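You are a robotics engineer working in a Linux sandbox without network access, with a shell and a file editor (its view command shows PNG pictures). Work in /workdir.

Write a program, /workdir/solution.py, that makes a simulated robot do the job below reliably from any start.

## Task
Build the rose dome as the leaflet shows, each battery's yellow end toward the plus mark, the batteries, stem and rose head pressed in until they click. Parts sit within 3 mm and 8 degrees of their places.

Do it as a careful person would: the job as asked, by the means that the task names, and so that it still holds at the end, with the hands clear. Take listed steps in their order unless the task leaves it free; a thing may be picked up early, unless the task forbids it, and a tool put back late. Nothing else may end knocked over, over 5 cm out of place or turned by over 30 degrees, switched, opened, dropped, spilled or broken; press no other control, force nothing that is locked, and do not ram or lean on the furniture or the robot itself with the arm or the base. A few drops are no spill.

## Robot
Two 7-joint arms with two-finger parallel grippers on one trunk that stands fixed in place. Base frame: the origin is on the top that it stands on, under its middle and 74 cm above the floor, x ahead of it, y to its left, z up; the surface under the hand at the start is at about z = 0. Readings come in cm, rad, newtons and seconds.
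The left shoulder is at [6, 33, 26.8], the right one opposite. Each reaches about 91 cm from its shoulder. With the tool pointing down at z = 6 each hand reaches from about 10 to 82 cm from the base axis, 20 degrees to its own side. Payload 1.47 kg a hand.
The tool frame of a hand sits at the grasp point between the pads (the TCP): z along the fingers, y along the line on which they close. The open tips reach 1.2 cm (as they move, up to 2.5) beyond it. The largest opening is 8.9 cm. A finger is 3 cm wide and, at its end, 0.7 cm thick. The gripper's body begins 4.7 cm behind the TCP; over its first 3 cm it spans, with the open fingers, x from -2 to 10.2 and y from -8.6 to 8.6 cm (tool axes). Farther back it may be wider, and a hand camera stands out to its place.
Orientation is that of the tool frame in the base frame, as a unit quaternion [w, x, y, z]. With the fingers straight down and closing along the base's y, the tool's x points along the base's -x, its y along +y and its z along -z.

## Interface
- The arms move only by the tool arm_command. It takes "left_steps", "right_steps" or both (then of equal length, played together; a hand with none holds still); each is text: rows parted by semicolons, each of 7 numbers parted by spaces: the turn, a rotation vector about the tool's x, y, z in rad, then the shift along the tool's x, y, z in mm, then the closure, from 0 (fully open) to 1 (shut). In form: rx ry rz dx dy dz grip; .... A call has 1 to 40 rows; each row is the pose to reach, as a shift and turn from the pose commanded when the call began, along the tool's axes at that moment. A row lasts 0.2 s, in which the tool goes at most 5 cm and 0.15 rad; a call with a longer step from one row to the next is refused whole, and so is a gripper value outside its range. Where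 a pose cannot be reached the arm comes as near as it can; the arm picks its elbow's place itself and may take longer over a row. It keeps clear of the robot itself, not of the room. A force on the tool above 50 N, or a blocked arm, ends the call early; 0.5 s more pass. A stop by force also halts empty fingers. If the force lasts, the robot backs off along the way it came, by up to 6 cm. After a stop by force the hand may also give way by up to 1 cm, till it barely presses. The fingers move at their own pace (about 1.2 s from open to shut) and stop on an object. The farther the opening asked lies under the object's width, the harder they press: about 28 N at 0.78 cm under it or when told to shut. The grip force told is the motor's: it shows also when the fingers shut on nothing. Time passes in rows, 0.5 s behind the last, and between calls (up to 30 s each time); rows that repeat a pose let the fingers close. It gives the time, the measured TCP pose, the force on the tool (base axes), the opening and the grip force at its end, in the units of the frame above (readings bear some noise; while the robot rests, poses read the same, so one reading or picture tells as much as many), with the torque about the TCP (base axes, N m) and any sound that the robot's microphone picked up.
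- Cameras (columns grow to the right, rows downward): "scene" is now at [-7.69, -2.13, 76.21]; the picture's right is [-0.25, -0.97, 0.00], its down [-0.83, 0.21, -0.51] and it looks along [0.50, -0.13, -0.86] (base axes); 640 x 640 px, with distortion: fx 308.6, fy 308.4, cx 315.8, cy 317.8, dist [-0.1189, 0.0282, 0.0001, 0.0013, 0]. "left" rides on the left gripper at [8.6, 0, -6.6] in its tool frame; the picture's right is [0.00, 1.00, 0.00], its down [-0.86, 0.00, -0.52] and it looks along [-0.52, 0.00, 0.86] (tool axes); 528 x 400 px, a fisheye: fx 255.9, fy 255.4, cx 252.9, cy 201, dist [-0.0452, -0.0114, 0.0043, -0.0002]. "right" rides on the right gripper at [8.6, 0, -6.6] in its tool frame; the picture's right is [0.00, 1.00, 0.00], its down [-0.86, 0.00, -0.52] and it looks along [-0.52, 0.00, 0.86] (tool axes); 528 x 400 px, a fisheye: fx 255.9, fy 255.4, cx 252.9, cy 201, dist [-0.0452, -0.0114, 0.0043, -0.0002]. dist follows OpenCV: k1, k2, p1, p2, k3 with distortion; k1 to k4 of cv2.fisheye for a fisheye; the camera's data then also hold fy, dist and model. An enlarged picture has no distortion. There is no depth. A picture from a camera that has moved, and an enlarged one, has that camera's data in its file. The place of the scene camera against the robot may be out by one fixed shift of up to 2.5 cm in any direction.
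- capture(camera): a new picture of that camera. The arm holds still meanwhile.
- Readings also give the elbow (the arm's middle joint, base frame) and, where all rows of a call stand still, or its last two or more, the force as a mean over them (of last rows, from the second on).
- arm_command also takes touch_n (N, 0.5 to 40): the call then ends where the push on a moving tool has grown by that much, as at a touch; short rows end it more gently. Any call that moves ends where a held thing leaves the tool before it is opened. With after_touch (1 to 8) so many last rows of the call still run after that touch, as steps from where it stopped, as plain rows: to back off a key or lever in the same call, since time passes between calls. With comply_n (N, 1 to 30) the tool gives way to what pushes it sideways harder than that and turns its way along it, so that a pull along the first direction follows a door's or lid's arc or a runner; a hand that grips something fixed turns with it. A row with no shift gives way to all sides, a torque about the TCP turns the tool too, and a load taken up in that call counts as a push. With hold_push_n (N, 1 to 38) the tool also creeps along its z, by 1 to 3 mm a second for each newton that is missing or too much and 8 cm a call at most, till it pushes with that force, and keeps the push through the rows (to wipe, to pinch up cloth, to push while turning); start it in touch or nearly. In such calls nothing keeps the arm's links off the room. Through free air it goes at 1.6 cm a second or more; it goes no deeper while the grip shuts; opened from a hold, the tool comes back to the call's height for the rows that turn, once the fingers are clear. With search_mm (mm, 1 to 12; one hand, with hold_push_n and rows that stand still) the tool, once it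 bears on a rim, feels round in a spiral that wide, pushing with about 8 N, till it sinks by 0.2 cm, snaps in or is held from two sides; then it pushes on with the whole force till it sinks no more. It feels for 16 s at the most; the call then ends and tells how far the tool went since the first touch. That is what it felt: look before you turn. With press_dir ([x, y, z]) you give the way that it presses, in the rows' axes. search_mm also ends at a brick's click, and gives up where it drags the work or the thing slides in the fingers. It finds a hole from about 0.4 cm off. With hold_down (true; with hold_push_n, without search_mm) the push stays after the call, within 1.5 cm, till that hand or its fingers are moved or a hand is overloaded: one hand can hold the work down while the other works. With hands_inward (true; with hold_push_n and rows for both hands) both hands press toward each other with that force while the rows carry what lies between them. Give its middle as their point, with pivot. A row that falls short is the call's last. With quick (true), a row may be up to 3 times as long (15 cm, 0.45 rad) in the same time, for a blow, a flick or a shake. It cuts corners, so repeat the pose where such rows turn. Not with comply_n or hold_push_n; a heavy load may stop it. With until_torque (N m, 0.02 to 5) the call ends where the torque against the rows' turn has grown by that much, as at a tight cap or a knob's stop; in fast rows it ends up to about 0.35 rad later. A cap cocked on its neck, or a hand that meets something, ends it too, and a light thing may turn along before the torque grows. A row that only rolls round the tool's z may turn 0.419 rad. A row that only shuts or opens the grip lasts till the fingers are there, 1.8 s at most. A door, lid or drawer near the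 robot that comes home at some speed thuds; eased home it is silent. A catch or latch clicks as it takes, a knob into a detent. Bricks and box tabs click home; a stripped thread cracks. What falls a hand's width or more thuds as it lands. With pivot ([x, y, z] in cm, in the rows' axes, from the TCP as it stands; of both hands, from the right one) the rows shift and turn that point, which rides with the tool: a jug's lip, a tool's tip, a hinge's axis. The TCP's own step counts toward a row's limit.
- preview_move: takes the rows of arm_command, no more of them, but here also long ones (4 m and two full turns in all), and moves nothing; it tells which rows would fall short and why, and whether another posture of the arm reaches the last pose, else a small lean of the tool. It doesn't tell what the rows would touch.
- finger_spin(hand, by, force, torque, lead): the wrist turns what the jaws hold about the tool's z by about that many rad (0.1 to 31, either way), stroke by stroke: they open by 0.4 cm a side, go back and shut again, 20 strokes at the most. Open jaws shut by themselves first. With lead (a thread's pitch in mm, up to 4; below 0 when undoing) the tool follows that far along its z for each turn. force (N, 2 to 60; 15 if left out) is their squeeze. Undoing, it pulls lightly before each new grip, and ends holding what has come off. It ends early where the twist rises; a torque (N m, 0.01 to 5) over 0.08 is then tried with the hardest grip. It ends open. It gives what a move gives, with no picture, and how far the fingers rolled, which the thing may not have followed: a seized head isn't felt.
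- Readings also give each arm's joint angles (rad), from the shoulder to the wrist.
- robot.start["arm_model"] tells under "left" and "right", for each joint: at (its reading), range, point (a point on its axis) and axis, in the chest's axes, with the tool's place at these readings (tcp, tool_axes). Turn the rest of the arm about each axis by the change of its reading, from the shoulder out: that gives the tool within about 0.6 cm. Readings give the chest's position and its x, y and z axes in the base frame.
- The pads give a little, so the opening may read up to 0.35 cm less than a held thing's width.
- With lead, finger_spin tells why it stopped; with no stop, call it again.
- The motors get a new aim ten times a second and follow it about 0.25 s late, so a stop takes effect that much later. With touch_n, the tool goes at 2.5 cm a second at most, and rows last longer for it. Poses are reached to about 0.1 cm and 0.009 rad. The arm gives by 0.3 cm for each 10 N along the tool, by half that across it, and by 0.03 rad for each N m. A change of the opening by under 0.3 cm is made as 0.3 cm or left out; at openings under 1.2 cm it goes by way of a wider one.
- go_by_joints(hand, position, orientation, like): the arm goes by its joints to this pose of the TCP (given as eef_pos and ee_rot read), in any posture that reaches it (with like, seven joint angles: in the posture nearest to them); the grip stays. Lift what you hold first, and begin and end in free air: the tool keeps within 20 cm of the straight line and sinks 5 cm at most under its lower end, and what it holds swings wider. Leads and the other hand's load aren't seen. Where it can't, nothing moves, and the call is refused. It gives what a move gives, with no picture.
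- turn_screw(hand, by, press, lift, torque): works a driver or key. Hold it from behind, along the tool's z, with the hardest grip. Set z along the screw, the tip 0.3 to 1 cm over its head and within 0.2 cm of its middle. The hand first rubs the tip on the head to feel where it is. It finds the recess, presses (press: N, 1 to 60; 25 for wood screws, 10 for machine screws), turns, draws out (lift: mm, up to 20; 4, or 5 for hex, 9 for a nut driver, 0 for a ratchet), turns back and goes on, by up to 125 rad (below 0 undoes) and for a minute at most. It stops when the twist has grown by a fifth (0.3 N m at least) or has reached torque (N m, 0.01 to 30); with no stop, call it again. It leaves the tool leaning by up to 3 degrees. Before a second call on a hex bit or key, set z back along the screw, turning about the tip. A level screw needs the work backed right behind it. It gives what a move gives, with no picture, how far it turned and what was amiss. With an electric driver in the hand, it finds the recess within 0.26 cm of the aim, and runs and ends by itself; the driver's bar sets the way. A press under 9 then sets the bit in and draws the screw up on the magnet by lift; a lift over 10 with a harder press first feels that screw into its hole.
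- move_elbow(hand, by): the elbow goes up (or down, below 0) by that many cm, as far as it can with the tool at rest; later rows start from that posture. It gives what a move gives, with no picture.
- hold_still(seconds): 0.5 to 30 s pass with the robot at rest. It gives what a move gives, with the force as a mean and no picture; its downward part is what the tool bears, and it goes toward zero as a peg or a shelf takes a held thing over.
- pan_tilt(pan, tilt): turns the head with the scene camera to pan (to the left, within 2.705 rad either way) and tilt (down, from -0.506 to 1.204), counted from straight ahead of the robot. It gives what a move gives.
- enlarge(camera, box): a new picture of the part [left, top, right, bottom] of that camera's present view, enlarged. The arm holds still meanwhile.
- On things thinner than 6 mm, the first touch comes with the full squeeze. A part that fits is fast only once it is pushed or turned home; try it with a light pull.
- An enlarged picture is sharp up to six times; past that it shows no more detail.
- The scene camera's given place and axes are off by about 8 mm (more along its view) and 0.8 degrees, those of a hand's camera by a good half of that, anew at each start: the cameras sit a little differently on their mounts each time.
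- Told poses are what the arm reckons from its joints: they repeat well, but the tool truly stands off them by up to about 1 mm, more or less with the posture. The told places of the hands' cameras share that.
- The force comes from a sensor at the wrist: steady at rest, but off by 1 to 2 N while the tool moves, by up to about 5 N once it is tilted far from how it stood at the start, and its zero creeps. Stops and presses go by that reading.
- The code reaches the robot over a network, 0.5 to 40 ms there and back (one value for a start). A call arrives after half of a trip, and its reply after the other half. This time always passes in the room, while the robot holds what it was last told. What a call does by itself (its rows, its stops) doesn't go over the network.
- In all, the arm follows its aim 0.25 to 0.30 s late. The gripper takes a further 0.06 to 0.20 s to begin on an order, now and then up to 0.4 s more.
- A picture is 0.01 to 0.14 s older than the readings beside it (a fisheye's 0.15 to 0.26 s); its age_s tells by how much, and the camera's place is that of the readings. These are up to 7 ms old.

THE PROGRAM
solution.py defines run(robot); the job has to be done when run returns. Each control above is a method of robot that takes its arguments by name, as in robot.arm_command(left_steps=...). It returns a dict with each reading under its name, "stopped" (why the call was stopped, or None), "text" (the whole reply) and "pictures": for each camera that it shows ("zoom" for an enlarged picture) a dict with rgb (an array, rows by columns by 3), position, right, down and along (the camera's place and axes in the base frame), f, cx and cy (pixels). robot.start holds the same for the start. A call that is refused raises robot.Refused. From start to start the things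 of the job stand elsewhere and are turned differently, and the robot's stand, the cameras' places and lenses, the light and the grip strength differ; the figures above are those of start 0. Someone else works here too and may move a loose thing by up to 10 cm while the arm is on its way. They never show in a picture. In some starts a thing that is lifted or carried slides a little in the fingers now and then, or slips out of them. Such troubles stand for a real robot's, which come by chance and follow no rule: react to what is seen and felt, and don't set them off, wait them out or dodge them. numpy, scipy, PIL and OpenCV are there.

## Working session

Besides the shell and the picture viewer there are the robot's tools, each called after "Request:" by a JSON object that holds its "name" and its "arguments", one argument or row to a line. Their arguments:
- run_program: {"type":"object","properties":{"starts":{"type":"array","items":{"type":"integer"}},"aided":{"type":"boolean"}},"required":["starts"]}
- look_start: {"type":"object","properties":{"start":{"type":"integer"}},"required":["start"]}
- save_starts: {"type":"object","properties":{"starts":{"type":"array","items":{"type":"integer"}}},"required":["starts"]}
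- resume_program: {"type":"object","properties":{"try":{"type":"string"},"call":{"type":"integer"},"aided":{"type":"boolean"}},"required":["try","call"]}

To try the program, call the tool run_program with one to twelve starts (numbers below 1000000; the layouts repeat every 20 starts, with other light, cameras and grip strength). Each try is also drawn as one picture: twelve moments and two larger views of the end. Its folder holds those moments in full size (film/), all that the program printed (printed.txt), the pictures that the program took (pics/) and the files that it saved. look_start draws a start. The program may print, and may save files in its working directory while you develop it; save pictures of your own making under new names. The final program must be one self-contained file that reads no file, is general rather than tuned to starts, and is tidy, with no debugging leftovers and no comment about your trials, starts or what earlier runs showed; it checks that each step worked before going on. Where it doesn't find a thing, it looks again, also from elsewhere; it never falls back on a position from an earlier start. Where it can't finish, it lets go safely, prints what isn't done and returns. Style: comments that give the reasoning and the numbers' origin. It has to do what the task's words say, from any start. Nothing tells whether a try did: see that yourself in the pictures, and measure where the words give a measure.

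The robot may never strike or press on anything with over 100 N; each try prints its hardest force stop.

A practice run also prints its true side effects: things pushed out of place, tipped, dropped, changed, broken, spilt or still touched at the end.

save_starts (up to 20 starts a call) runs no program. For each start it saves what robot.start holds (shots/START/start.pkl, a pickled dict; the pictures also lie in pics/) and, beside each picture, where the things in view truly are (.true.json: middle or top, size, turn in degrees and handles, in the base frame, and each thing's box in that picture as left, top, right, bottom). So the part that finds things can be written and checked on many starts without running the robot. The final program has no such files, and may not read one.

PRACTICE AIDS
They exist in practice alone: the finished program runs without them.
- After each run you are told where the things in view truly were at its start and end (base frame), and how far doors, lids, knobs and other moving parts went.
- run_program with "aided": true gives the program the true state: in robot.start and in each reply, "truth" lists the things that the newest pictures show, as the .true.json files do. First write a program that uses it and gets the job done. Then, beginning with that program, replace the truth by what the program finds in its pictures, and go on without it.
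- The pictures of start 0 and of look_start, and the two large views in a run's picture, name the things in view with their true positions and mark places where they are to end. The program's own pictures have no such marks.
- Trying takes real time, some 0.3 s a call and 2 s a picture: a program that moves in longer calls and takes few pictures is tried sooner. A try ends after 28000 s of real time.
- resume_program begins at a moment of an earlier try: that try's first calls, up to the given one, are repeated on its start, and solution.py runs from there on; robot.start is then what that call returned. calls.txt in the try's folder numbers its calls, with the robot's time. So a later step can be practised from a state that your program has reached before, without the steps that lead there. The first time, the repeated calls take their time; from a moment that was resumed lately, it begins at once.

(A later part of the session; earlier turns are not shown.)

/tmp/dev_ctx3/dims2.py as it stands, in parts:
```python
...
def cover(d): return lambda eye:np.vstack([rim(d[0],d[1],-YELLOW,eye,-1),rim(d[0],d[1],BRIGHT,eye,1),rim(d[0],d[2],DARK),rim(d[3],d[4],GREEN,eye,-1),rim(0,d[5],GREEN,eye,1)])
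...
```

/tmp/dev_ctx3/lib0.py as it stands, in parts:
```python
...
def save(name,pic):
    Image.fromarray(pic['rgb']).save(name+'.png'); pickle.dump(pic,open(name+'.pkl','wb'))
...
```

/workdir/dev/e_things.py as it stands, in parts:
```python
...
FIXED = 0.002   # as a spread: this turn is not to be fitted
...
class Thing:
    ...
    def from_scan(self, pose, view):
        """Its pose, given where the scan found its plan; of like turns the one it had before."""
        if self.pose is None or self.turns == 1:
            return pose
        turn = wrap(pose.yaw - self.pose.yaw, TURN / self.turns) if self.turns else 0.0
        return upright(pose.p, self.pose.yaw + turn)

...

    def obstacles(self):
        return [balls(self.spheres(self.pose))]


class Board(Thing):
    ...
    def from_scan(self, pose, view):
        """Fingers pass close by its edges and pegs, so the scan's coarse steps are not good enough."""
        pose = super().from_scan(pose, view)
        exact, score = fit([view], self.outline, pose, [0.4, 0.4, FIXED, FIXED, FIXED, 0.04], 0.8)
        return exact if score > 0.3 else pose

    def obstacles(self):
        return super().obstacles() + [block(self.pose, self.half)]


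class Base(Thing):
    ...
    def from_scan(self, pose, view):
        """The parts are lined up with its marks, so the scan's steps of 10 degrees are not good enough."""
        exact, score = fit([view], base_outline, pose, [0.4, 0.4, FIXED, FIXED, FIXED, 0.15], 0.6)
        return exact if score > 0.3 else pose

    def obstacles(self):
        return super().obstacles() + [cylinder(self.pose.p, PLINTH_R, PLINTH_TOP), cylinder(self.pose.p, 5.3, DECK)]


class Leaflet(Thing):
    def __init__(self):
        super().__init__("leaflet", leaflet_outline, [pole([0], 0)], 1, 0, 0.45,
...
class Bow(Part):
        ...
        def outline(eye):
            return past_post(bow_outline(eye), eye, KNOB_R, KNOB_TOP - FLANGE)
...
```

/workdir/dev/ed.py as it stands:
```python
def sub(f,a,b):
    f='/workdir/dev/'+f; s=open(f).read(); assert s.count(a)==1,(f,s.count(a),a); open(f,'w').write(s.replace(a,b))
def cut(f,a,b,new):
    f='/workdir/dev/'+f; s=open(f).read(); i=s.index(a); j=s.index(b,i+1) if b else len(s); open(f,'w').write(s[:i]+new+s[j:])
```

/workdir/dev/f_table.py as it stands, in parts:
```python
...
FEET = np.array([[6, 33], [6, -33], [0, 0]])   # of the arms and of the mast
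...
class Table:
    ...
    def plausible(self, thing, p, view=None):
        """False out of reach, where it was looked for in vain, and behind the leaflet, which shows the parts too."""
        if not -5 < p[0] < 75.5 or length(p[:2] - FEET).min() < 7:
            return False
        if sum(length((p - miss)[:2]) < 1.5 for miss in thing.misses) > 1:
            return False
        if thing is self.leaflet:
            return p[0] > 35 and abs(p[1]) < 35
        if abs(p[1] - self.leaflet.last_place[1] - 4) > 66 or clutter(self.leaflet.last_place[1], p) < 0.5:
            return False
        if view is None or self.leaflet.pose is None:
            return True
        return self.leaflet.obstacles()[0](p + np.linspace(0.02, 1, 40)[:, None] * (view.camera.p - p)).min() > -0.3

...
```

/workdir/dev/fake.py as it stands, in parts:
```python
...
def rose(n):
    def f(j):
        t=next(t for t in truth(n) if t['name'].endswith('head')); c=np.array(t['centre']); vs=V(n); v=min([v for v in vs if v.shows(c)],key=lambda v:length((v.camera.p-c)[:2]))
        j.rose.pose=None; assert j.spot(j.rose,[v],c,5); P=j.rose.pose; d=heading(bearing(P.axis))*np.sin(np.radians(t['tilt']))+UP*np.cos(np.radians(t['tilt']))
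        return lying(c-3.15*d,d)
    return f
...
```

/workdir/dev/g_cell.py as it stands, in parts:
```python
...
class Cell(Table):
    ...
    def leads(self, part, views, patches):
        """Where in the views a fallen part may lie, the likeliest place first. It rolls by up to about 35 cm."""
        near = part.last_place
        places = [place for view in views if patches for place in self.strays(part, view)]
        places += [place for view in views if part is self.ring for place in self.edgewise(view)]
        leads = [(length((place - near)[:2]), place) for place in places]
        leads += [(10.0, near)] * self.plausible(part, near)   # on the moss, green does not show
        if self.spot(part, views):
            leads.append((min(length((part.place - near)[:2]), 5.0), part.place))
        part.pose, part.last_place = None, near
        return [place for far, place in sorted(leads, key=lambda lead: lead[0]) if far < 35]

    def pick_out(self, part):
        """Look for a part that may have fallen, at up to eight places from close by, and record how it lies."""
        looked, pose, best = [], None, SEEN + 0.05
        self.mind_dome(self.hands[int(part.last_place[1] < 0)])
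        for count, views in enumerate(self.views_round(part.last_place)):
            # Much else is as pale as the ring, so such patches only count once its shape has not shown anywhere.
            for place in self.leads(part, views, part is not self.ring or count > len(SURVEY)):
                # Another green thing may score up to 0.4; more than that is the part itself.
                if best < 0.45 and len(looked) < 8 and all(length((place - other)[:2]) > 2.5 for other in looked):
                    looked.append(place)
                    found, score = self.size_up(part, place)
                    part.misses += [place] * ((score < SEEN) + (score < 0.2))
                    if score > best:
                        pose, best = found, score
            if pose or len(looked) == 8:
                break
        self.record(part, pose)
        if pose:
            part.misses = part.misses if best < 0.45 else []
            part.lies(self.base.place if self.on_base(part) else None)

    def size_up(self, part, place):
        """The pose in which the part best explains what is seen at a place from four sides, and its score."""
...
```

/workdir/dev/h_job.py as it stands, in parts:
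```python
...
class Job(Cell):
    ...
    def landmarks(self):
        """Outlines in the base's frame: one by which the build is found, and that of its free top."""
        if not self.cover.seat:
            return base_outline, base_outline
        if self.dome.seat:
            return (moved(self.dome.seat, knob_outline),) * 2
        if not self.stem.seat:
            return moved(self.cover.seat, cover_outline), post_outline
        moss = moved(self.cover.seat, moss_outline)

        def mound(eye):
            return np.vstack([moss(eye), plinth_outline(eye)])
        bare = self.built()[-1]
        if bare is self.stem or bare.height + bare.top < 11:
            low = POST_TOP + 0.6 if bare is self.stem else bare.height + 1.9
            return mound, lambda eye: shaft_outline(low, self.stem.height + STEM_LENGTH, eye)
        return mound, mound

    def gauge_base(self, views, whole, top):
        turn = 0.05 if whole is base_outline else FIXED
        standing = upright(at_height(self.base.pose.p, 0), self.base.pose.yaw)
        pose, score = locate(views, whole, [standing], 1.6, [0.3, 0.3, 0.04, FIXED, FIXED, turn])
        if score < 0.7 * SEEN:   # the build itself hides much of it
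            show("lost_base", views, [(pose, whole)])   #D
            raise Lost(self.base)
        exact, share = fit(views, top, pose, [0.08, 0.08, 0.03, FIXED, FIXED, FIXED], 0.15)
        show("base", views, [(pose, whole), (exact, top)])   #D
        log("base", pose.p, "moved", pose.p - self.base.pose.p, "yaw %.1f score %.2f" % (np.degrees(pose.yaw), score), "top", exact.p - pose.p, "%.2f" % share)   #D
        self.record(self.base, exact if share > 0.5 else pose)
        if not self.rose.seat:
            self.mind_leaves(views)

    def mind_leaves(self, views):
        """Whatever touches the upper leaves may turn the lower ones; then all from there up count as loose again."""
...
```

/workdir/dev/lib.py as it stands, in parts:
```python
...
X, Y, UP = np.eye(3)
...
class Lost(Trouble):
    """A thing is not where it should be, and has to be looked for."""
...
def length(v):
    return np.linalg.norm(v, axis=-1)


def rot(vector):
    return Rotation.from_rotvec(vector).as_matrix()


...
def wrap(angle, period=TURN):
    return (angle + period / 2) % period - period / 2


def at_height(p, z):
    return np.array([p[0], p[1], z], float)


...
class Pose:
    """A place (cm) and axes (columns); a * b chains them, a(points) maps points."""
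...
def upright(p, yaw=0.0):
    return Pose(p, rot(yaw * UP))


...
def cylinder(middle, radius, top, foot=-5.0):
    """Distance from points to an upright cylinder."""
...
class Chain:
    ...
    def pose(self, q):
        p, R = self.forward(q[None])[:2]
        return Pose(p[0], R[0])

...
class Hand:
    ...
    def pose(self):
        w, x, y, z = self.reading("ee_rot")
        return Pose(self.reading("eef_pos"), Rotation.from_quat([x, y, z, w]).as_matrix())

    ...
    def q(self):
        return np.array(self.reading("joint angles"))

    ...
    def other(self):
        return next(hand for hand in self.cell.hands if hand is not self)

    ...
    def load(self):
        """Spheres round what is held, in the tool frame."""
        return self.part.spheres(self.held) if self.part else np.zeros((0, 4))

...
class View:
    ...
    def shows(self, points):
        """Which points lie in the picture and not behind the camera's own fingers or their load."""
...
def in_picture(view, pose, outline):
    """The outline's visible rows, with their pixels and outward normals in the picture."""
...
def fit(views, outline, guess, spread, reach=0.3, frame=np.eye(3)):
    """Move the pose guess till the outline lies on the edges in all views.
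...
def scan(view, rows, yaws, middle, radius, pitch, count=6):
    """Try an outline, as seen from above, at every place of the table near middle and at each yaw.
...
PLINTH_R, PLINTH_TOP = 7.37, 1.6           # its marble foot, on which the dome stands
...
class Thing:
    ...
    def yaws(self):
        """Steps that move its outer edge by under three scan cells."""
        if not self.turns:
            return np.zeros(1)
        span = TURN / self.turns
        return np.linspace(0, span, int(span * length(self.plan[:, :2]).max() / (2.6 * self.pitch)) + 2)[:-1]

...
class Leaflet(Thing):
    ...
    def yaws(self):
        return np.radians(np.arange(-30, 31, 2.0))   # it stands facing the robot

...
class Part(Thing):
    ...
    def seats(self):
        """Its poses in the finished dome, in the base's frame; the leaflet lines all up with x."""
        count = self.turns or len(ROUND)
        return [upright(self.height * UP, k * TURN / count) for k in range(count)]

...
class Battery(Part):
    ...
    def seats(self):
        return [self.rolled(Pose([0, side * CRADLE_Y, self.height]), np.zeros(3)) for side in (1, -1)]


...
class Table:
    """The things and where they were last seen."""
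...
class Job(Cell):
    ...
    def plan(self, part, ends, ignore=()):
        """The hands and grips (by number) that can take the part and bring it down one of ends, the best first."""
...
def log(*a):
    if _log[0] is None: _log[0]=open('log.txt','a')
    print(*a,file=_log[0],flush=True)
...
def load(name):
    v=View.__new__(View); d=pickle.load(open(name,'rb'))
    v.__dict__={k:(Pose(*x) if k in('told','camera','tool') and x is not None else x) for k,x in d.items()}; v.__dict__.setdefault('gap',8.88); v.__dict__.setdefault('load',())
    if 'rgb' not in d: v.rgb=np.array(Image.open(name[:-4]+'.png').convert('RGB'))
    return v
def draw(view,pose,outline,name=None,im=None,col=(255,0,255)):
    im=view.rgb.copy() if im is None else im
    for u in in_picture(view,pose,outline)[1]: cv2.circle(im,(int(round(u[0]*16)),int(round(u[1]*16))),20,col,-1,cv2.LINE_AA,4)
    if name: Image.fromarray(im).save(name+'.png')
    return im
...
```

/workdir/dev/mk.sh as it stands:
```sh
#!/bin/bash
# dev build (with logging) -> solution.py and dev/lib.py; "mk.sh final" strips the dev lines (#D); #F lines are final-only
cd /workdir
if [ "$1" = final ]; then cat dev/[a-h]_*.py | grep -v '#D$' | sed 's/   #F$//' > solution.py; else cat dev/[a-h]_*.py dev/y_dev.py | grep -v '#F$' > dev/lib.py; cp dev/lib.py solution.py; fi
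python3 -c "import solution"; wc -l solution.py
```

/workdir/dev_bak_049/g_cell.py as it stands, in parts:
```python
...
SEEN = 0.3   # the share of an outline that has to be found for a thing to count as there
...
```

```bash
cd /workdir && grep -n -B14 'yaw -45.0 score 0.33' runs/055_start2534/log.txt | cut -c1-150; grep -n -B22 'yaw -34.0 score 0.28' runs/055_start2346/log.txt | cut -c1-150 | grep -E 'glance|base|take|find'; echo; python3 - <<'EOF'
import glob,re
bad=0;n=0;sc=[]
for f in sorted(glob.glob('runs/0[45]*/log.txt')):
    if int(f[5:8])<43: continue
    y0=None;part=None;k=0
    for l in open(f):
        if l.startswith('====='): part=l.split()[1]; 
        m=re.match(r'mount left.*\] (-?[\d.]+) \[',l)
        if m: y0=float(m.group(1))
        m=re.match(r'base .* yaw (-?[\d.]+) score ([\d.]+)',l)
        if m and y0 is not None and part in('battery','moss'):
            y,s=map(float,m.groups()); d=(y-y0+180)%360-180; n+=1; sc.append(s)
            if abs(d)>3 or s<.5: print(f,part,y0,y,s)
print(n)
EOF
```

```text
132-inspect [0.02 0.03 0.08] turn 1.1 score 0.64
133-  [031_glance_base cpu 36]
134-glance base left [14.91  9.87 -0.  ] missing []
135-===== moss cover 381.1
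136-plan moss cover 222 [(0.9, 'r', -0.0, 3.4), (0.9, 'r', -0.0, 3.4), (0.9, 'r', -0.0, 3.4)]
137-  [032_glance_dome cpu 38]
138-glance dome right [ 44.7  -29.25   0.  ] missing []
139-  [033_glance_cover cpu 38]
140-glance moss cover right [34.84 -5.9   0.  ] missing []
141-plan moss cover 222 [(0.3, 'r', -0.0, 3.4), (0.3, 'r', -0.0, 3.4), (0.3, 'r', -0.0, 3.4)]
142-  [034_take_cover cpu 40]
143-gauge [34.8  -6.08 -0.08] moved [-0.04 -0.18 -0.08] yaw 0.0 tilt 0.0 score 0.75
144-closed 2.48 27.5 off [-0.01  0.06  0.03] F [-0.1  0.3  0.2]
145-  [035_base cpu 42]
146:base [15.14  9.72 -0.01] moved [ 0.24 -0.14 -0.01] yaw -45.0 score 0.33 top [-0.    0.   -0.01] 0.34
123-  [036_glance_dome cpu 40]
124-glance dome right [ 32.11 -35.22   0.  ] missing []
125-  [037_find cpu 40]
131-  [039_glance_dome cpu 43]
132-glance dome left [ 32.61 -34.97   0.  ] missing []
133-  [040_glance_cover cpu 43]
134-glance moss cover left [ 13.99 -14.55   0.  ] missing []
136-  [041_take_cover cpu 46]
139-  [042_base cpu 47]
140:base [ 28.46 -10.16  -0.01] moved [-0.07 -0.11 -0.01] yaw -34.0 score 0.28 top [-0.    0.   -0.01] 0.28

runs/052_start161/log.txt moss -170.5 -170.7 0.43
runs/055_start2346/log.txt moss -93.8 -34.0 0.28
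runs/055_start2346/log.txt moss -93.8 -34.0 0.71
runs/055_start2534/log.txt moss 16.3 -45.0 0.33
runs/055_start2534/log.txt moss 16.3 -45.0 0.75
505
```

```bash
cd /workdir && cat > /tmp/yaw0.py <<'EOF'
import sys,glob,pickle; sys.path.insert(0,'dev')
import lib
from lib import *
T=Table(); ims=[]
for d,names,p,y in (('runs/055_start2534',['031_glance_base','032_glance_dome','033_glance_cover'],[15,9.8,0],16.6),('runs/055_start2346',['036_glance_dome','039_glance_dome','040_glance_cover'],[28.3,-10.1,0],-93.5)):
    for n in names:
        v=load(f'{d}/v{n}0.pkl'); p=np.array(p,float)
        m=pickle.load(open(f'{d}/m{n}.pkl','rb')); b=[Pose(*x) for x in m if length(x[0]-p)<1.5]
        print(d,n,[np.degrees(q.yaw).round(1) for q in b],v.shows(upright(p,np.radians(y))(T.base.plan[:,:3])).mean().round(2),
              [(np.degrees(q.yaw).round(0),round(s,2)) for q,s in scan(v,T.base.plan,T.base.yaws(),p,2.5,.33)[:1]],
              [(np.degrees(q.yaw).round(0),round(s,2)) for q,s in scan(v,T.base.plan,[np.radians(y)],p,2.5,.33)[:1]])
        ims.append(draw(v,b[0],base_outline))
Image.fromarray(np.vstack([np.hstack(ims[:3]),np.hstack(ims[3:])])).save('/tmp/e.png')
EOF
python3 /tmp/yaw0.py
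```

```text
runs/055_start2534 031_glance_base [-44.6] 1.0 [(11.0, 0.88)] [(17.0, 0.98)]
runs/055_start2534 032_glance_dome [-44.6] 0.0 [(-65.0, 0.0)] [(17.0, -0.0)]
runs/055_start2534 033_glance_cover [-44.6] 0.86 [(11.0, 0.68)] [(17.0, 0.82)]
runs/055_start2346 036_glance_dome [-92.9] 1.0 [(-98.0, 0.82)] [(-94.0, 0.95)]
runs/055_start2346 039_glance_dome [-92.9] 0.31 [(109.0, 0.0)] [(-94.0, 0.0)]
runs/055_start2346 040_glance_cover [-34.1] 1.0 [(-33.0, 0.78)] [(-94.0, 0.83)]
```

View /tmp/e.png

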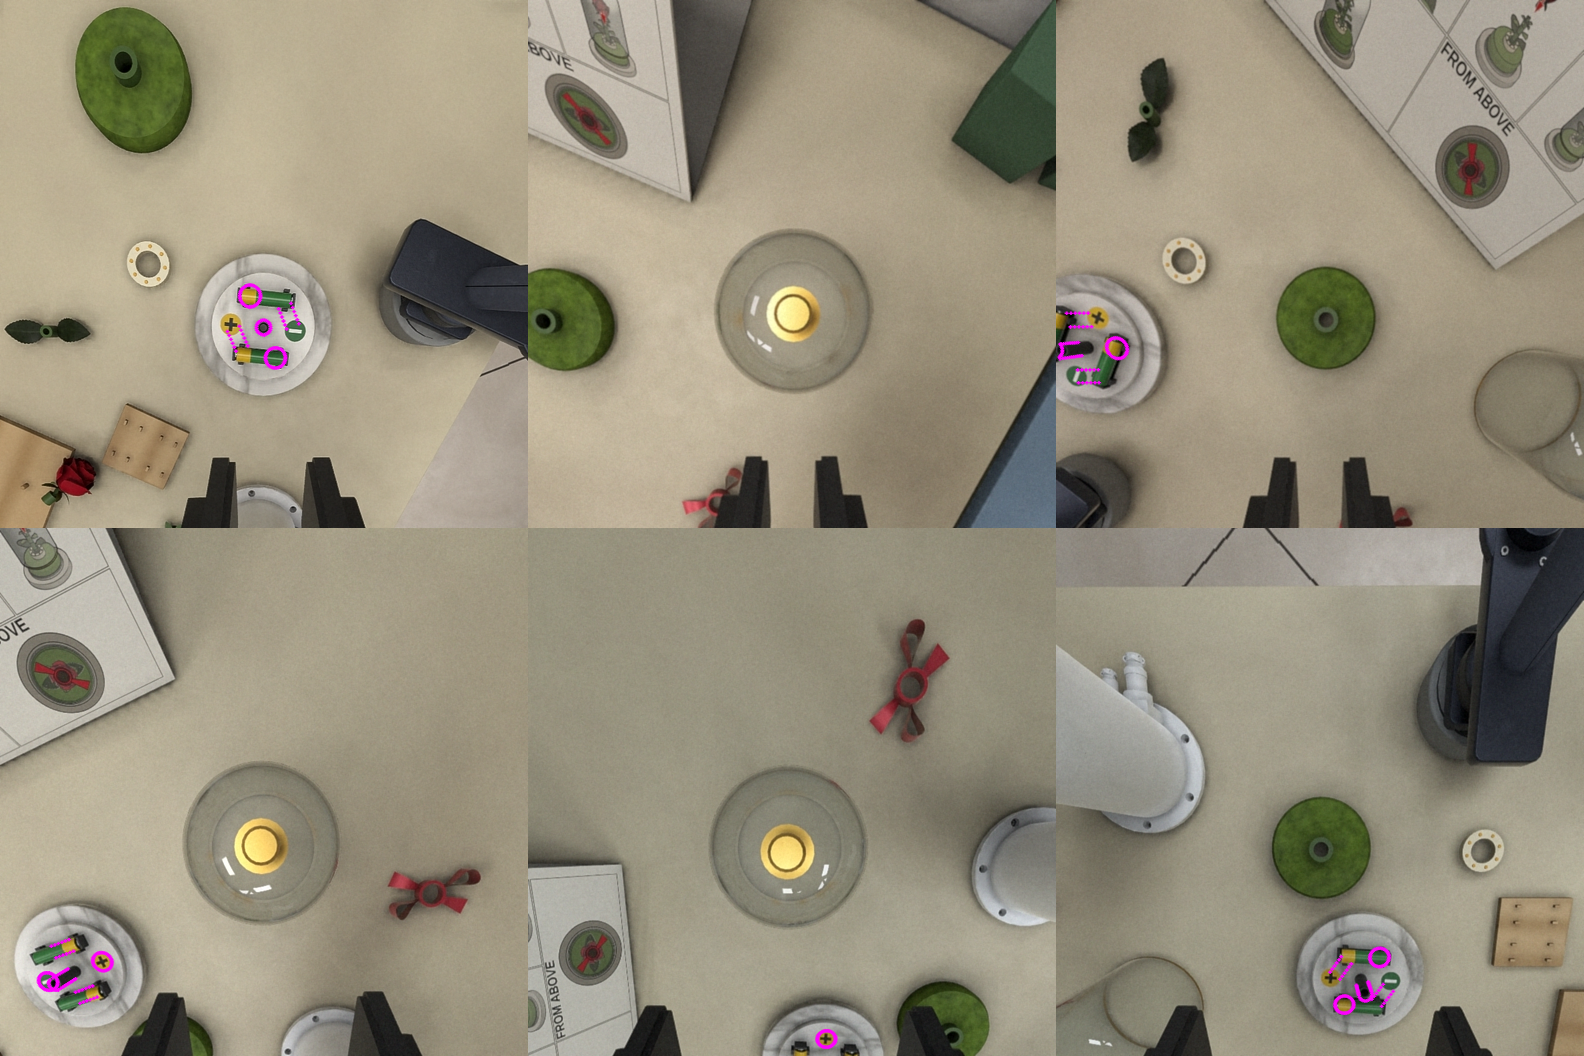

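```bash
cd /workdir && python3 - <<'EOF'
import sys; sys.path.insert(0,'dev')
from ed import *
cut('e_things.py','''        """The parts are lined up with its marks''','''    def obstacles(self):
        return super().obstacles() + [cylinder(self.pose.p, PLINTH_R''','''        """The parts are lined up with its marks, so the scan's steps of 10 degrees are not good enough.

        The batteries' yellow and green ends lie 60 degrees from the marks, and the scan may take them for those.
        """
        exact, score = max((fit([view], base_outline, pose * Pose(R=rot(turn * UP)),
                                [0.4, 0.4, FIXED, FIXED, FIXED, 0.15], 0.6) for turn in np.radians([0, 60, -60])),
                           key=lambda found: found[1])
        return exact if score > 0.3 else pose

''')
EOF
dev/mk.sh; cat > /tmp/yaw1.py <<'EOF'
import sys,glob,pickle,re,os; sys.path.insert(0,'dev')
import lib
from lib import *
from multiprocessing import Pool
lib.log=lambda *a:None
def cases(f):
    d=os.path.dirname(f); y0=None; part=None; out=[]; nb=0; p=None
    for l in open(f):
        if l.startswith('====='): part=l.split()[1]
        m=re.match(r'mount left.*\] \[(.*?)\] (-?[\d.]+) \[',l)
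        if m: y0=float(m.group(2)); p=np.array(m.group(1).split(),float)
        m=re.match(r'base \[(.*?)\]',l)
        if m: p=np.array(m.group(1).split(),float)
        if l.startswith('inspect') and part=='battery': nb+=1
        if '_held_cover' in l: break
        m=re.match(r'\s+\[(\d+_glance_\w+)',l)
        if m and nb>=2: out.append((d,m.group(1),p,y0))
    return out
def one(c):
    d,n,p,y=c; T=Table(); v=load(f'{d}/v{n}0.pkl'); true=upright(at_height(p,0),np.radians(y))
    if v.shows(true(T.base.plan[:,:3])).mean()<.85: return None
    q,s=scan(v,T.base.plan,T.base.yaws(),p,2.5,.33)[0]
    sc=[fit([v],base_outline,true*Pose([.1,.1,0],R=rot(t*UP)),[0.4,0.4,FIXED,FIXED,FIXED,0.15],.6)[1] for t in np.radians([4,61,-61])]
    e=[abs(np.degrees(wrap(T.base.from_scan(g,v).yaw-true.yaw))) for g in (q,true*Pose([.2,0,0],rot(1.1*UP)),true*Pose([0,.2,0],rot(-1.0*UP)))]
    return d,n,s,np.degrees(wrap(q.yaw-true.yaw)),sc,e
C=[c for f in sorted(glob.glob('runs/05[0-5]*/log.txt')) for c in cases(f)]
with Pool(2) as P: R=[r for r in P.map(one,C) if r]
print(len(R),'scan wrong',sum(abs(r[3])>15 for r in R),'true min',np.percentile([r[4][0] for r in R],[0,5,50]),'false max',np.percentile([max(r[4][1:]) for r in R],[50,95,100]),'margin',min(r[4][0]-max(r[4][1:]) for r in R),'err',np.percentile([max(r[5]) for r in R],[50,95,100]))
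for r in R:
    if max(r[5])>3 or r[4][0]-max(r[4][1:])<.2: print(r)
EOF
OMP_NUM_THREADS=1 timeout 570 python3 /tmp/yaw1.py
```

```text
2783 solution.py
93 scan wrong 1 true min [0.57 0.81 1.  ] false max [0.46 0.53 0.57] margin 0.20193004387873398 err [0.45 1.28 1.72]
```

```bash
cd /workdir && cat > /tmp/batt.py <<'EOF'
import sys,glob,pickle,re,os; sys.path.insert(0,'dev')
import lib
from lib import *
from multiprocessing import Pool
lib.log=lambda *a:None
def cases(f):
    d=os.path.dirname(f); part=None; out=[]; nb=0; last=None
    for l in open(f):
        if l.startswith('====='): part=l.split()[1]
        m=re.match(r'\s+\[(\d+_(\w+)) cpu',l)
        if not m: continue
        if m.group(2)=='base': last=m.group(1)
        if m.group(2) in('inspect_battery','held_cover','held_battery'):
            out.append((d,last,m.group(2)))
        if m.group(2)=='held_cover': break
    return out
def one(c):
    d,n,kind=c; b=Battery(); vs=[load(f) for f in sorted(glob.glob(f'{d}/v{n}?.pkl'))]; base=Pose(*pickle.load(open(f'{d}/m{n}.pkl','rb'))[1])
    out=[]
    for seat in b.seats():
        pose,s=fit(vs,b.outline,base*seat,[.15,.15,.15,FIXED,FIXED,.03])
        out.append((round(s,2),sum(len(in_picture(v,base*seat,b.outline)[0]) for v in vs)))
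    return d[5:],n,kind,out
C=[c for f in sorted(glob.glob('runs/05[2-5]*/log.txt')) for c in cases(f)]
with Pool(2) as P: R=P.map(one,C)
import itertools
for d,g in itertools.groupby(R,lambda r:r[0]): print(d,' '.join('%s%s'%(r[2][0]+r[2].split('_')[1][0],' '.join('%.2f/%d'%o for o in r[3]))+' |' for r in g))
EOF
OMP_NUM_THREADS=1 timeout 570 python3 /tmp/batt.py
```

```text
052_start150 hb0.09/109 0.13/106 | ib0.06/110 0.59/108 | hb0.11/108 0.51/108 | ib0.23/106 0.56/107 | hb0.11/107 0.55/109 | ib0.43/107 0.56/108 | hc0.65/109 0.62/109 |
052_start151 hb0.11/105 0.07/109 | ib0.61/107 0.03/110 | hb0.52/109 0.17/104 | ib0.53/110 0.43/107 | ib0.57/109 0.54/110 | hc0.55/110 0.42/102 |
052_start152 hb0.12/109 0.16/107 | ib0.66/107 0.10/109 | hb0.49/110 0.17/108 | ib0.49/107 0.51/106 | hc0.54/89 0.63/112 |
052_start155 hb0.16/107 0.17/109 | ib0.44/108 0.14/110 | hb0.52/109 0.17/107 | ib0.53/110 0.51/108 | hc0.69/106 0.64/103 |
052_start156 hb0.17/109 0.15/104 | ib0.14/110 0.50/108 | hb0.17/105 0.50/109 | ib0.50/108 0.50/110 | hc0.55/103 0.64/108 |
052_start157 hb0.12/104 0.09/109 | ib0.64/107 0.05/110 | hb0.56/109 0.11/104 | ib0.54/110 0.58/108 | hc0.58/106 0.57/107 |
052_start159 hb0.13/108 0.15/109 | ib0.55/107 0.11/108 | hb0.53/109 0.12/104 | ib0.54/110 0.48/107 | hc0.60/107 0.51/102 |
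052_start160 hb0.14/107 0.15/108 | ib0.09/108 0.57/106 | hb0.17/107 0.50/109 | ib0.51/108 0.53/110 | hc0.47/107 0.55/108 |
052_start161 hb0.15/109 0.12/108 | ib0.07/110 0.52/108 | hb0.13/108 0.55/110 | ib0.60/107 0.60/107 | hc0.37/83 0.70/106 |
052_start162 hb0.15/109 0.13/106 | ib0.10/110 0.50/108 | hb0.08/107 0.47/109 | ib0.45/107 0.43/108 | ib0.33/107 0.49/107 | hc0.64/109 0.64/102 |
052_start164 hb0.19/106 0.15/109 | ib0.52/108 0.10/110 | hb0.50/110 0.18/108 | ib0.55/107 0.54/107 | hc0.62/108 0.50/101 |
054_start2421 hb0.12/107 0.12/106 | ib0.05/110 0.63/108 | hb0.16/108 0.52/110 | ib0.66/106 0.68/108 | hc0.34/79 0.65/106 |
054_start2422 hb0.15/109 0.13/108 | ib0.11/110 0.55/108 | hb0.09/108 0.54/109 | ib0.61/107 0.53/108 | hc0.68/109 0.62/105 |
054_start2423 hb0.09/107 0.13/104 | ib0.06/110 0.61/108 | hb0.11/103 0.52/107 | ib0.58/108 0.52/110 | hc0.69/107 0.63/104 |
054_start2425 hb0.12/109 0.11/107 | ib0.11/110 0.59/107 | hb0.10/107 0.47/107 | ib0.44/107 0.50/108 | hc0.57/109 0.54/95 |
054_start2427 hb0.10/108 0.10/109 | ib0.57/107 0.06/110 | hb0.57/107 0.14/94 | ib0.56/109 0.50/98 | hc0.42/95 0.55/107 |
054_start2428 hb0.17/102 0.15/107 | ib0.55/103 0.15/107 | hb0.54/109 0.13/107 | ib0.53/110 0.68/108 | hc0.59/107 0.52/95 |
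054_start2521 hb0.12/109 0.04/108 | ib0.08/108 0.53/106 | hb0.10/108 0.59/108 | ib0.58/107 0.65/107 | hc0.50/73 0.83/106 |
054_start2523 hb0.12/109 0.13/105 | ib0.06/110 0.55/108 | hb0.12/107 0.51/109 | ib0.57/108 0.56/110 | hc0.63/109 0.66/109 |
054_start2525 hb0.10/109 0.10/107 | ib0.06/110 0.53/108 | hb0.09/107 0.42/109 | ib0.49/107 0.52/108 | hc0.46/96 0.61/107 |
054_start2530 hb0.13/105 0.15/109 | ib0.47/108 0.13/110 | hb0.62/107 0.10/106 | ib0.54/110 0.58/108 | hc0.44/97 0.50/107 |
055_start2108 hb0.17/109 0.11/105 | ib0.11/110 0.60/108 | hb0.11/105 0.56/109 | ib0.52/108 0.54/110 | hc0.40/93 0.60/107 |
055_start2136 hb0.13/94 0.14/107 | ib0.60/98 0.08/107 | hb0.60/98 0.08/107 | hb0.12/109 0.06/108 | ib0.07/108 0.55/107 | hc0.16/101 0.57/108 |
055_start2137 hb0.17/95 0.15/106 | ib0.67/104 0.12/106 | hb0.56/109 0.16/104 | ib0.53/110 0.52/108 | hc0.64/109 0.44/95 |
055_start2319 hb0.16/104 0.14/109 | ib0.58/107 0.15/110 | hb0.54/107 0.13/107 | ib0.57/110 0.48/108 | hc0.57/107 0.58/107 |
055_start2346 hb0.11/107 0.12/109 | ib0.63/107 0.09/110 | hb0.56/109 0.10/107 | ib0.53/109 0.51/107 | hc0.10/102 0.08/108 |
055_start2347 hb0.10/107 0.12/109 | ib0.51/108 0.08/110 | hb0.54/109 0.12/107 | ib0.54/110 0.52/107 | hc0.72/109 0.58/102 |
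055_start2521 hb0.13/102 0.08/109 | ib0.62/107 0.04/110 | hb0.59/107 0.15/106 | ib0.54/110 0.48/108 | hc0.64/107 0.39/87 |
055_start2530 hb0.09/104 0.12/109 | ib0.48/108 0.12/110 | hb0.60/107 0.10/106 | ib0.51/110 0.54/108 | hc0.49/97 0.56/107 |
055_start2532 hb0.17/104 0.10/109 | ib0.54/106 0.13/110 | hb0.57/108 0.16/108 | ib0.58/107 0.60/107 | hc0.58/94 0.58/112 |
055_start2533 hb0.18/107 0.15/109 | ib0.52/108 0.13/110 | hb0.52/108 0.15/107 | ib0.59/110 0.50/108 | hc0.63/92 0.66/109 |
055_start2534 hb0.19/107 0.10/107 | ib0.15/109 0.54/108 | hb0.18/110 0.68/106 | ib0.68/103 0.57/107 | hc0.12/112 0.08/92 |
055_start2535 hb0.13/107 0.12/109 | ib0.58/108 0.12/110 | hb0.51/109 0.12/107 | ib0.57/110 0.53/108 | hc0.74/107 0.48/94 |
```

```bash
cd /workdir && python3 - <<'EOF'
import sys; sys.path.insert(0,'dev')
from ed import *
sub('h_job.py','''        turn = 0.05 if whole is base_outline else FIXED
''','''        # Later on, the build itself hides much of the outline.
        turn, least = (0.05, 0.38) if whole is base_outline else (FIXED, 0.7 * SEEN)
''')
sub('h_job.py','''        if score < 0.7 * SEEN:   # the build itself hides much of it
''','''        if score < least:
''')
sub('h_job.py','''        if not self.rose.seat:
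            self.mind_leaves(views)
''','''        if not self.cover.seat:
            self.mind_batteries(views)
        elif not self.rose.seat:
            self.mind_leaves(views)

    def mind_batteries(self, views):
        """See that those put in are still there before the cover hides them; an empty cradle scores about 0.15."""
        for part in self.parts[:2]:
            if part.seat and fit(views, part.outline, part.pose, [0.15, 0.15, 0.15, FIXED, FIXED, 0.03])[1] < 0.26:
                part.seat = None
                raise Lost(part, "does not show in its cradle")
''')
sub('g_cell.py','''        looked, pose, best = [], None, SEEN + 0.05
''','''        looked, pose, best = [], None, SEEN + 0.05
        twins = [other.place for other in self.parts if other.name == part.name and other.pose]
''')
sub('g_cell.py','''                    found, score = self.size_up(part, place)
''','''                    found, score = self.size_up(part, place)
                    if found and any(length(found.p - twin) < 1 for twin in twins):
                        score = 0.0   # that is the other battery
''')
sub('g_cell.py','''        """Where in the views a fallen part may lie, the likeliest place first. It rolls by up to about 35 cm."""
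''','''        """Where in the views a fallen part may lie, the likeliest place first.

        It seldom rolls farther than 35 cm, but that range grows with each look in vain.
        """
''')
sub('g_cell.py','key=lambda lead: lead[0]) if far < 35]','key=lambda lead: lead[0]) if far < 35 + 2 * len(part.misses)]')
sub('f_table.py','length(p[:2] - FEET).min() < 7:','length(p[:2] - FEET).min() < 5.5:')
EOF
dev/mk.sh; grep -n -A200 'DROPPED sepal' runs/055_start2532/log.txt | cut -c1-190 | grep -v -E 'glance_|glance dome' | head -90
```

```text
2799 solution.py
296:DROPPED sepal star [ 25.79 -10.74  16.03] [-1.41 -0.27 -0.  ]
297-TROUBLE sepal star the sepal star was dropped
298-===== sepal star 899.2
299-FIND sepal star
302-  [092_find cpu 119]
303-  rests [(30, 10, 0.36), (-98, 177, 0.1), (-52, 51, 0.2), (-108, 24, 0.08), (6, 15, 0.31), (-8, 14, 0.28), (-93, 148, 0.11), (-70, 154, 0.16), (-85, 153, 0.13)]
304-  [093_rest_star cpu 167]
305-size up sepal star [ 26.52 -10.3    4.92] tilt 10 score 0.36
306-TRUE sepal star ([26.5, -10.3, 5.6], 11)
307-plan sepal star 111 [(2.5, 'r', 0.22, 5.32), (2.5, 'r', 0.22, 5.25), (2.6, 'r', -0.0, 5.2)]
310-plan sepal star 111 [(2.4, 'r', 0.22, 5.32), (2.5, 'r', 0.22, 5.25), (2.6, 'r', -0.0, 5.27)]
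311-  [095_take_star cpu 169]
312-gauge [ 26.51 -10.33   4.89] moved [-0.01 -0.03 -0.03] yaw 19.4 tilt 10.2 score 0.62
313-closed 3.44 28.3 off [0.06 0.06 0.09] F [ 1.   1.9 -1. ]
314-  [096_base cpu 170]
315-base [ 23.34 -11.34  -0.02] moved [ 0.09  0.11 -0.02] yaw -34.1 score 0.56 top [-0.01 -0.02 -0.02] 0.99
316-  leaves leaf pair -38 0.57 0.20
317-  leaves leaf trio 58 0.27 0.18
318-TROUBLE sepal star the leaf pair sits turned on the stem
319-===== sepal star 990.8
320-lowered [-0.01 -0.02  0.23] F [-0.3 -0.6 -0.5] M [-0.01, 0.0, -0.01] 3.44 3
321-MAKE WAY sepal star
322-plan sepal star 105 [(1.7, 'r', -0.0, 5.47), (1.9, 'r', -0.0, 5.4), (1.9, 'r', -0.0, 5.4)]
325-plan sepal star 106 [(1.6, 'r', -0.0, 5.47), (1.8, 'r', -0.0, 5.4), (1.9, 'r', -0.0, 5.4)]
326-  [098_take_star cpu 181]
327-gauge [ 26.75 -10.18   4.91] moved [ 0.25  0.17 -0.21] yaw 44.9 tilt 10.1 score 0.31
328-plan sepal star 108 [(1.4, 'r', -0.0, 5.29), (1.9, 'r', -0.0, 5.17), (2.0, 'r', 0.22, 5.34)]
329-  [099_take_star cpu 185]
330-gauge [ 26.71 -10.2    4.88] moved [-0.05 -0.02 -0.03] yaw 46.8 tilt 10.1 score 0.52
331-closed 3.47 27.6 off [ 0.01 -0.02  0.01] F [-0.4 -0.2  0.2]
332-backdrop [-3.54  3.54  0.  ]
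333-  leaves sepal star -25 0.26 0.17
334-  [100_held_star cpu 186]
335-held [ 0.07 -0.05  0.  ] [-0.11  0.82 -1.33] score 0.12 gap 3.47
336-lowered [ 0.03 -0.02  0.07] F [-0.5 -1.1  0.4] M [0.06, -0.04, -0.02] 3.47 3
337-MAKE WAY leaf trio
338-plan leaf trio 58 [(1.5, 'r', 0.22, 9.29), (1.6, 'r', 0.22, 9.29), (2.0, 'r', 0.22, 9.29)]
341-plan leaf trio 58 [(1.5, 'r', 0.22, 9.29), (1.6, 'r', 0.22, 9.29), (1.9, 'r', -0.0, 9.26)]
342-  [102_take_trio cpu 192]
343-gauge [ 23.51 -11.11   7.94] moved [ 0.18  0.25 -0.62] yaw -21.1 tilt 0.0 score 0.10
344-TROUBLE sepal star the leaf trio is gone from where it was
345-===== sepal star 1067.2
346-FIND leaf trio
349-  [104_find cpu 192]
350-  rests [(37, 2, 0.37), (150, 179, 0.6), (-71, 54, 0.14)]
351-  [105_rest_trio cpu 204]
352-size up leaf trio [ 11.96 -12.24   1.71] tilt 179 score 0.60
353-TRUE leaf trio ([11.7, -11.8, 0.9], 180)
354-plan leaf pair 15 [(5.5, 'r', -0.42, 8.2), (5.9, 'l', -0.42, 8.2), (7.4, 'l', -0.42, 8.2)]
357-plan leaf pair 15 [(5.5, 'r', -0.42, 8.2), (5.9, 'l', -0.42, 8.2), (7.3, 'r', -0.42, 8.2)]
358-  [107_take_pair cpu 206]
359-gauge [ 23.3  -11.43   6.79] moved [ 0.   -0.04 -0.01] yaw -73.1 tilt 0.0 score 0.60
360-closed 1.37 28.0 off [-0.    0.02 -0.05] F [-1.2 -0.3  0.2]
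361-  [108_base cpu 207]
362-base [ 23.3  -11.37  -0.01] moved [-0.03 -0.01 -0.01] yaw -34.1 score 0.60 top [ 0.   -0.01  0.02] 0.77
363-backdrop [0.  7.5 0. ]
364-  leaves leaf pair -2 0.52 0.52
365-  [109_held_pair cpu 207]
366-held [-0.04 -0.02  0.01] [ 0.24 -0.15 -0.42] score 0.60 gap 1.37
367-lowered [ 0.04  0.02 -0.01] F [0. 0. 0.] M [0.1, -0.05, 0.02] 1.37 3
368-  [110_base cpu 208]
369-base [ 23.31 -11.36  -0.02] moved [ 0.    0.02 -0.03] yaw -34.1 score 0.55 top [-0.03 -0.04  0.01] 0.78
370-  leaves leaf pair -0 0.68 0.68
371-  [111_inspect_pair cpu 209]
372-inspect [0.08 0.04 0.02] turn 0.5 score 0.64
374-glance base right [ 23.27 -11.4    0.  ] missing []
375-plan leaf trio 0 []
378-plan leaf trio 0 []
379-plan leaf trio 0 []
380-plan leaf trio 0 []
381-plan leaf trio 0 []
382-MAKE WAY leaf trio
383-plan leaf trio 0 []
386-plan leaf trio 0 []
387-lowered [-0.    0.03  0.11] F [ 0.2 -0.2  0.3] M [0.16, -0.08, 0.0] 0.0 3
388-STOP [  7.65 -14.23   3.03] [  4.57 -15.47   4.49] [ 0.83 -0.47  0.85  3.02  0.53  0.76  2.71] [0.37] stopped in row 16 (right hand): the arm was blocked (arm near the robot's body); the
389-dragged [-0.    0.03  0.11] [-3.9  -1.65 -1.46] [-0.6 -0.9  0.1]
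390-FIND leaf trio
393-  [116_find cpu 212]
394-  rests [(39, 3, 0.38), (153, 179, 0.61), (-85, 51, 0.1)]
395-  [117_rest_trio cpu 224]
396-size up leaf trio [ 12.03 -12.34   1.71] tilt 179 score 0.61
397-TRUE leaf trio ([11.7, -11.9, 0.9], 180)
398-plan leaf trio 0 []
401-plan leaf trio 0 []
402-TROUBLE sepal star no hand has room to take it and bring it down where it belongs
403-===== sepal star 1224.4
404-plan leaf trio 0 []
407-plan leaf trio 0 []
408-plan leaf trio 0 []
```

```bash
cd /workdir && grep -A400 'DROPPED leaf pair' runs/055_start2137/log.txt | cut -c1-230 | grep -v -E 'glance_|glance dome|_find' | head -60; grep -A400 'DROPPED bow' runs/055_start2346/log.txt | cut -c1-200 | grep -v -E 'glance_|glance dome|_find' | head -50
```

```text
DROPPED leaf pair [47.87  7.96 12.15] [-0.52 -0.7   0.  ]
TROUBLE leaf pair the leaf pair was dropped
===== leaf pair 840.5
FIND leaf pair
  rests [(-76, 1, 0.12), (-76, 171, 0.12), (4, 64, 0.31), (-64, 24, 0.14), (-66, 26, 0.14), (-23, 36, 0.24), (-66, 153, 0.14), (-78, 156, 0.12), (-14, 152, 0.27)]
  [078_rest_pair cpu 150]
size up leaf pair [48.01 11.17  0.87] tilt 64 score 0.31
  rests [(-51, 0, 0.16), (-74, 176, 0.11), (11, 71, 0.34), (-34, 29, 0.21), (-32, 29, 0.21), (-91, 23, 0.08), (-56, 155, 0.11), (-50, 154, 0.13), (-22, 148, 0.24)]
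  [079_rest_pair cpu 192]
size up leaf pair [48.14 11.15  1.06] tilt 71 score 0.34
  rests [(-74, 6, 0.09), (-87, 178, 0.05), (-53, 76, 0.1), (-75, 25, 0.08), (-76, 24, 0.08), (-88, 30, 0.06), (-73, 147, 0.09), (-73, 147, 0.09), (-86, 154, 0.09)]
  [091_rest_pair cpu 242]
size up leaf pair [ 39.16 -10.69   1.04] tilt 76 score 0.10
  rests [(-83, 6, 0.1), (-85, 175, 0.09), (-63, 74, 0.12), (-72, 20, 0.12), (-73, 20, 0.12), (-79, 27, 0.11), (-84, 158, 0.06), (-82, 160, 0.06), (-83, 152, 0.1)]
  [095_rest_pair cpu 288]
size up leaf pair [ 34.79 -15.79   2.61] tilt 74 score 0.12
  rests [(-84, 6, 0.09), (-88, 172, 0.08), (-57, 69, 0.07), (-78, 23, 0.03), (-79, 25, 0.03), (-78, 27, 0.1), (-96, 157, 0.07), (-103, 156, 0.05), (-79, 151, 0.1)]
  [097_rest_pair cpu 335]
size up leaf pair [ 29.83 -15.54   2.23] tilt 69 score 0.07
TRUE leaf pair ([47.0, 11.2, 1.1], 50)
TROUBLE leaf pair the leaf pair is nowhere to be seen
===== leaf pair 1188.6
FIND leaf pair
  rests [(-75, 4, 0.12), (-72, 179, 0.13), (-43, 68, 0.16), (-56, 23, 0.17), (-74, 26, 0.12), (-53, 30, 0.17), (-67, 153, 0.14), (-104, 160, 0.05), (-54, 154, 0.17)]
  [100_rest_pair cpu 382]
size up leaf pair [48.23 11.86  1.53] tilt 68 score 0.16
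  rests [(-48, 2, 0.17), (-70, 175, 0.12), (11, 70, 0.34), (-34, 27, 0.21), (-34, 27, 0.21), (-89, 25, 0.09), (-53, 152, 0.12), (-44, 154, 0.15), (-32, 152, 0.22)]
  [101_rest_pair cpu 427]
size up leaf pair [48.14 11.15  1.06] tilt 70 score 0.34
TRUE leaf pair ([47.0, 11.2, 1.1], 50)
TROUBLE leaf pair the leaf pair is nowhere to be seen
===== leaf pair 1466.8
FIND leaf pair
  rests [(-53, 6, 0.16), (-74, 179, 0.11), (-8, 70, 0.27), (-27, 30, 0.23), (-28, 30, 0.23), (-86, 22, 0.09), (-54, 155, 0.12), (-69, 158, 0.09), (-18, 148, 0.25)]
  [119_rest_pair cpu 476]
size up leaf pair [48.13 11.15  1.05] tilt 70 score 0.27
TRUE leaf pair ([47.0, 11.2, 1.1], 50)
TROUBLE leaf pair the leaf pair is nowhere to be seen
===== leaf pair 1663.5
FIND leaf pair
  rests [(-57, 4, 0.15), (-69, 172, 0.12), (0, 70, 0.3), (-49, 22, 0.17), (-48, 22, 0.17), (-95, 26, 0.07), (-53, 154, 0.12), (-67, 155, 0.12), (-60, 156, 0.15)]
  [137_rest_pair cpu 530]
size up leaf pair [47.99 11.23  0.77] tilt 70 score 0.30
  rests [(-89, 3, 0.09), (-87, 176, 0.09), (-95, 72, 0.05), (-81, 26, 0.1), (-86, 27, 0.09), (-95, 23, 0.07), (-80, 151, 0.11), (-92, 158, 0.08), (-84, 159, 0.09)]
  [145_rest_pair cpu 580]
size up leaf pair [ 31.35 -15.3    5.35] tilt 151 score 0.11
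TRUE leaf pair ([47.0, 11.2, 1.1], 50)
TROUBLE leaf pair the leaf pair is nowhere to be seen
===== leaf pair 1911.3
FIND leaf pair
TRUE leaf pair ([47.0, 11.2, 1.1], 50)
TROUBLE leaf pair the leaf pair is nowhere to be seen
===== leaf pair 2063.5
FIND leaf pair
TRUE leaf pair ([47.0, 11.2, 1.1], 50)
TROUBLE leaf pair the leaf pair is nowhere to be seen
GAVE UP the leaf pair would not go in
VERDICT cover z4.4 d0.1, ring z5.8 y0, pair z1.1 y1 t50, trio z0.9 y10, star z0.6 y15, dome z10.4 d26.2, bow z1.4 y-18, stem z8.7 d0.0, head z2.0 d32.7 t77
END 2218.3
DROPPED bow [ 24.49 -30.14  13.33] [ 0.58 -0.67 -0.  ]
TROUBLE bow the bow was dropped
===== bow 1265.2
FIND bow
  rests [(-13, 8, 0.23), (-18, 172, 0.2), (51, 144, 0.58), (-9, 91, 0.25)]
  [128_rest_bow cpu 171]
size up bow [ 16.76 -29.58   2.42] tilt 144 score 0.58
TRUE bow ([17.5, -29.7, 1.4], 144)
plan bow 1 [(8.1, 'r', 1.4, 2.16)]
plan bow 1 [(8.1, 'r', 1.4, 2.16)]
  [129_take_bow cpu 173]
gauge [ 16.79 -29.61   2.47] moved [ 0.03 -0.04  0.05] yaw 74.6 tilt 143.6 score 0.62
SHORT [ 17.67 -29.9    6.97] [ 17.24 -29.75   4.5 ] [ 1.23 -0.94 -1.48  2.81 -0.58  1.44 -2.27] [0.95] [-0.5 -0.3  1.2] ['clock: 1304.5', "right hand out of reach, approached as far as the arm can: ro
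TROUBLE bow the fingers met something on their way down
===== bow 1304.5
plan bow 1 [(10.6, 'r', 1.4, 2.22)]
plan bow 1 [(10.6, 'r', 1.4, 2.22)]
  [130_take_bow cpu 176]
gauge [ 16.83 -29.66   2.5 ] moved [ 0.04 -0.05  0.03] yaw 74.6 tilt 143.6 score 0.48
SHORT [ 17.68 -29.93   6.97] [ 17.28 -29.8    4.53] [ 1.1  -0.52 -1.27  2.84 -0.26  1.26 -2.61] [0.94] [-0.5 -0.2  1.1] ['clock: 1323.2', "right hand out of reach, approached as far as the arm can: ro
TROUBLE bow the fingers met something on their way down
===== bow 1323.2
plan bow 1 [(13.0, 'r', 1.4, 2.25)]
plan bow 1 [(13.0, 'r', 1.4, 2.25)]
  [131_take_bow cpu 178]
gauge [ 16.8  -29.62   2.4 ] moved [-0.03  0.04 -0.1 ] yaw 74.7 tilt 143.6 score 0.63
SHORT [ 17.68 -29.91   6.9 ] [ 17.25 -29.76   4.43] [ 1.11 -0.51 -1.27  2.83 -0.25  1.26 -2.62] [0.93] [-0.6 -0.1  1.4] ['clock: 1341.7', "right hand out of reach, approached as far as the arm can: ro
TROUBLE bow the fingers met something on their way down
===== bow 1341.7
plan bow 1 [(15.6, 'r', 1.4, 2.15)]
plan bow 1 [(15.6, 'r', 1.4, 2.15)]
  [132_take_bow cpu 181]
gauge [ 16.79 -29.62   2.4 ] moved [-0.01  0.   -0.  ] yaw 74.6 tilt 143.6 score 0.56
SHORT [ 17.67 -29.92   6.92] [ 17.25 -29.76   4.43] [ 1.11 -0.52 -1.27  2.84 -0.26  1.26 -2.62] [0.98] [-0.7  0.   1.1] ['clock: 1360.1', "right hand out of reach, approached as far as the arm can: ro
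TROUBLE bow the fingers met something on their way down
===== bow 1360.1
plan bow 1 [(18.1, 'r', 1.4, 2.14)]
plan bow 1 [(18.1, 'r', 1.4, 2.14)]
  [133_take_bow cpu 184]
gauge [ 16.78 -29.63   2.42] moved [-0.01 -0.01  0.02] yaw 74.6 tilt 143.6 score 0.64
SHORT [ 17.72 -29.91   6.99] [ 17.23 -29.77   4.45] [ 1.1  -0.52 -1.27  2.83 -0.26  1.27 -2.61] [0.99] [-0.7  0.1  1.1] ['clock: 1378.8', "right hand out of reach, approached as far as the arm can: ro
TROUBLE bow the fingers met something on their way down
===== bow 1378.8
plan bow 1 [(20.6, 'r', 1.4, 2.17)]
plan bow 1 [(20.6, 'r', 1.4, 2.17)]
  [134_take_bow cpu 186]
gauge [ 16.82 -29.65   2.47] moved [ 0.03 -0.02  0.05] yaw 74.6 tilt 143.6 score 0.54
SHORT [ 17.69 -29.94   7.  ] [ 17.27 -29.78   4.5 ] [ 1.1  -0.52 -1.27  2.83 -0.26  1.27 -2.61] [0.98] [-0.6 -0.3  1.2] ['clock: 1397.7', "right hand out of reach, approached as far as the arm can: ro
TROUBLE bow the fingers met something on their way down
GAVE UP the bow would not go in
```

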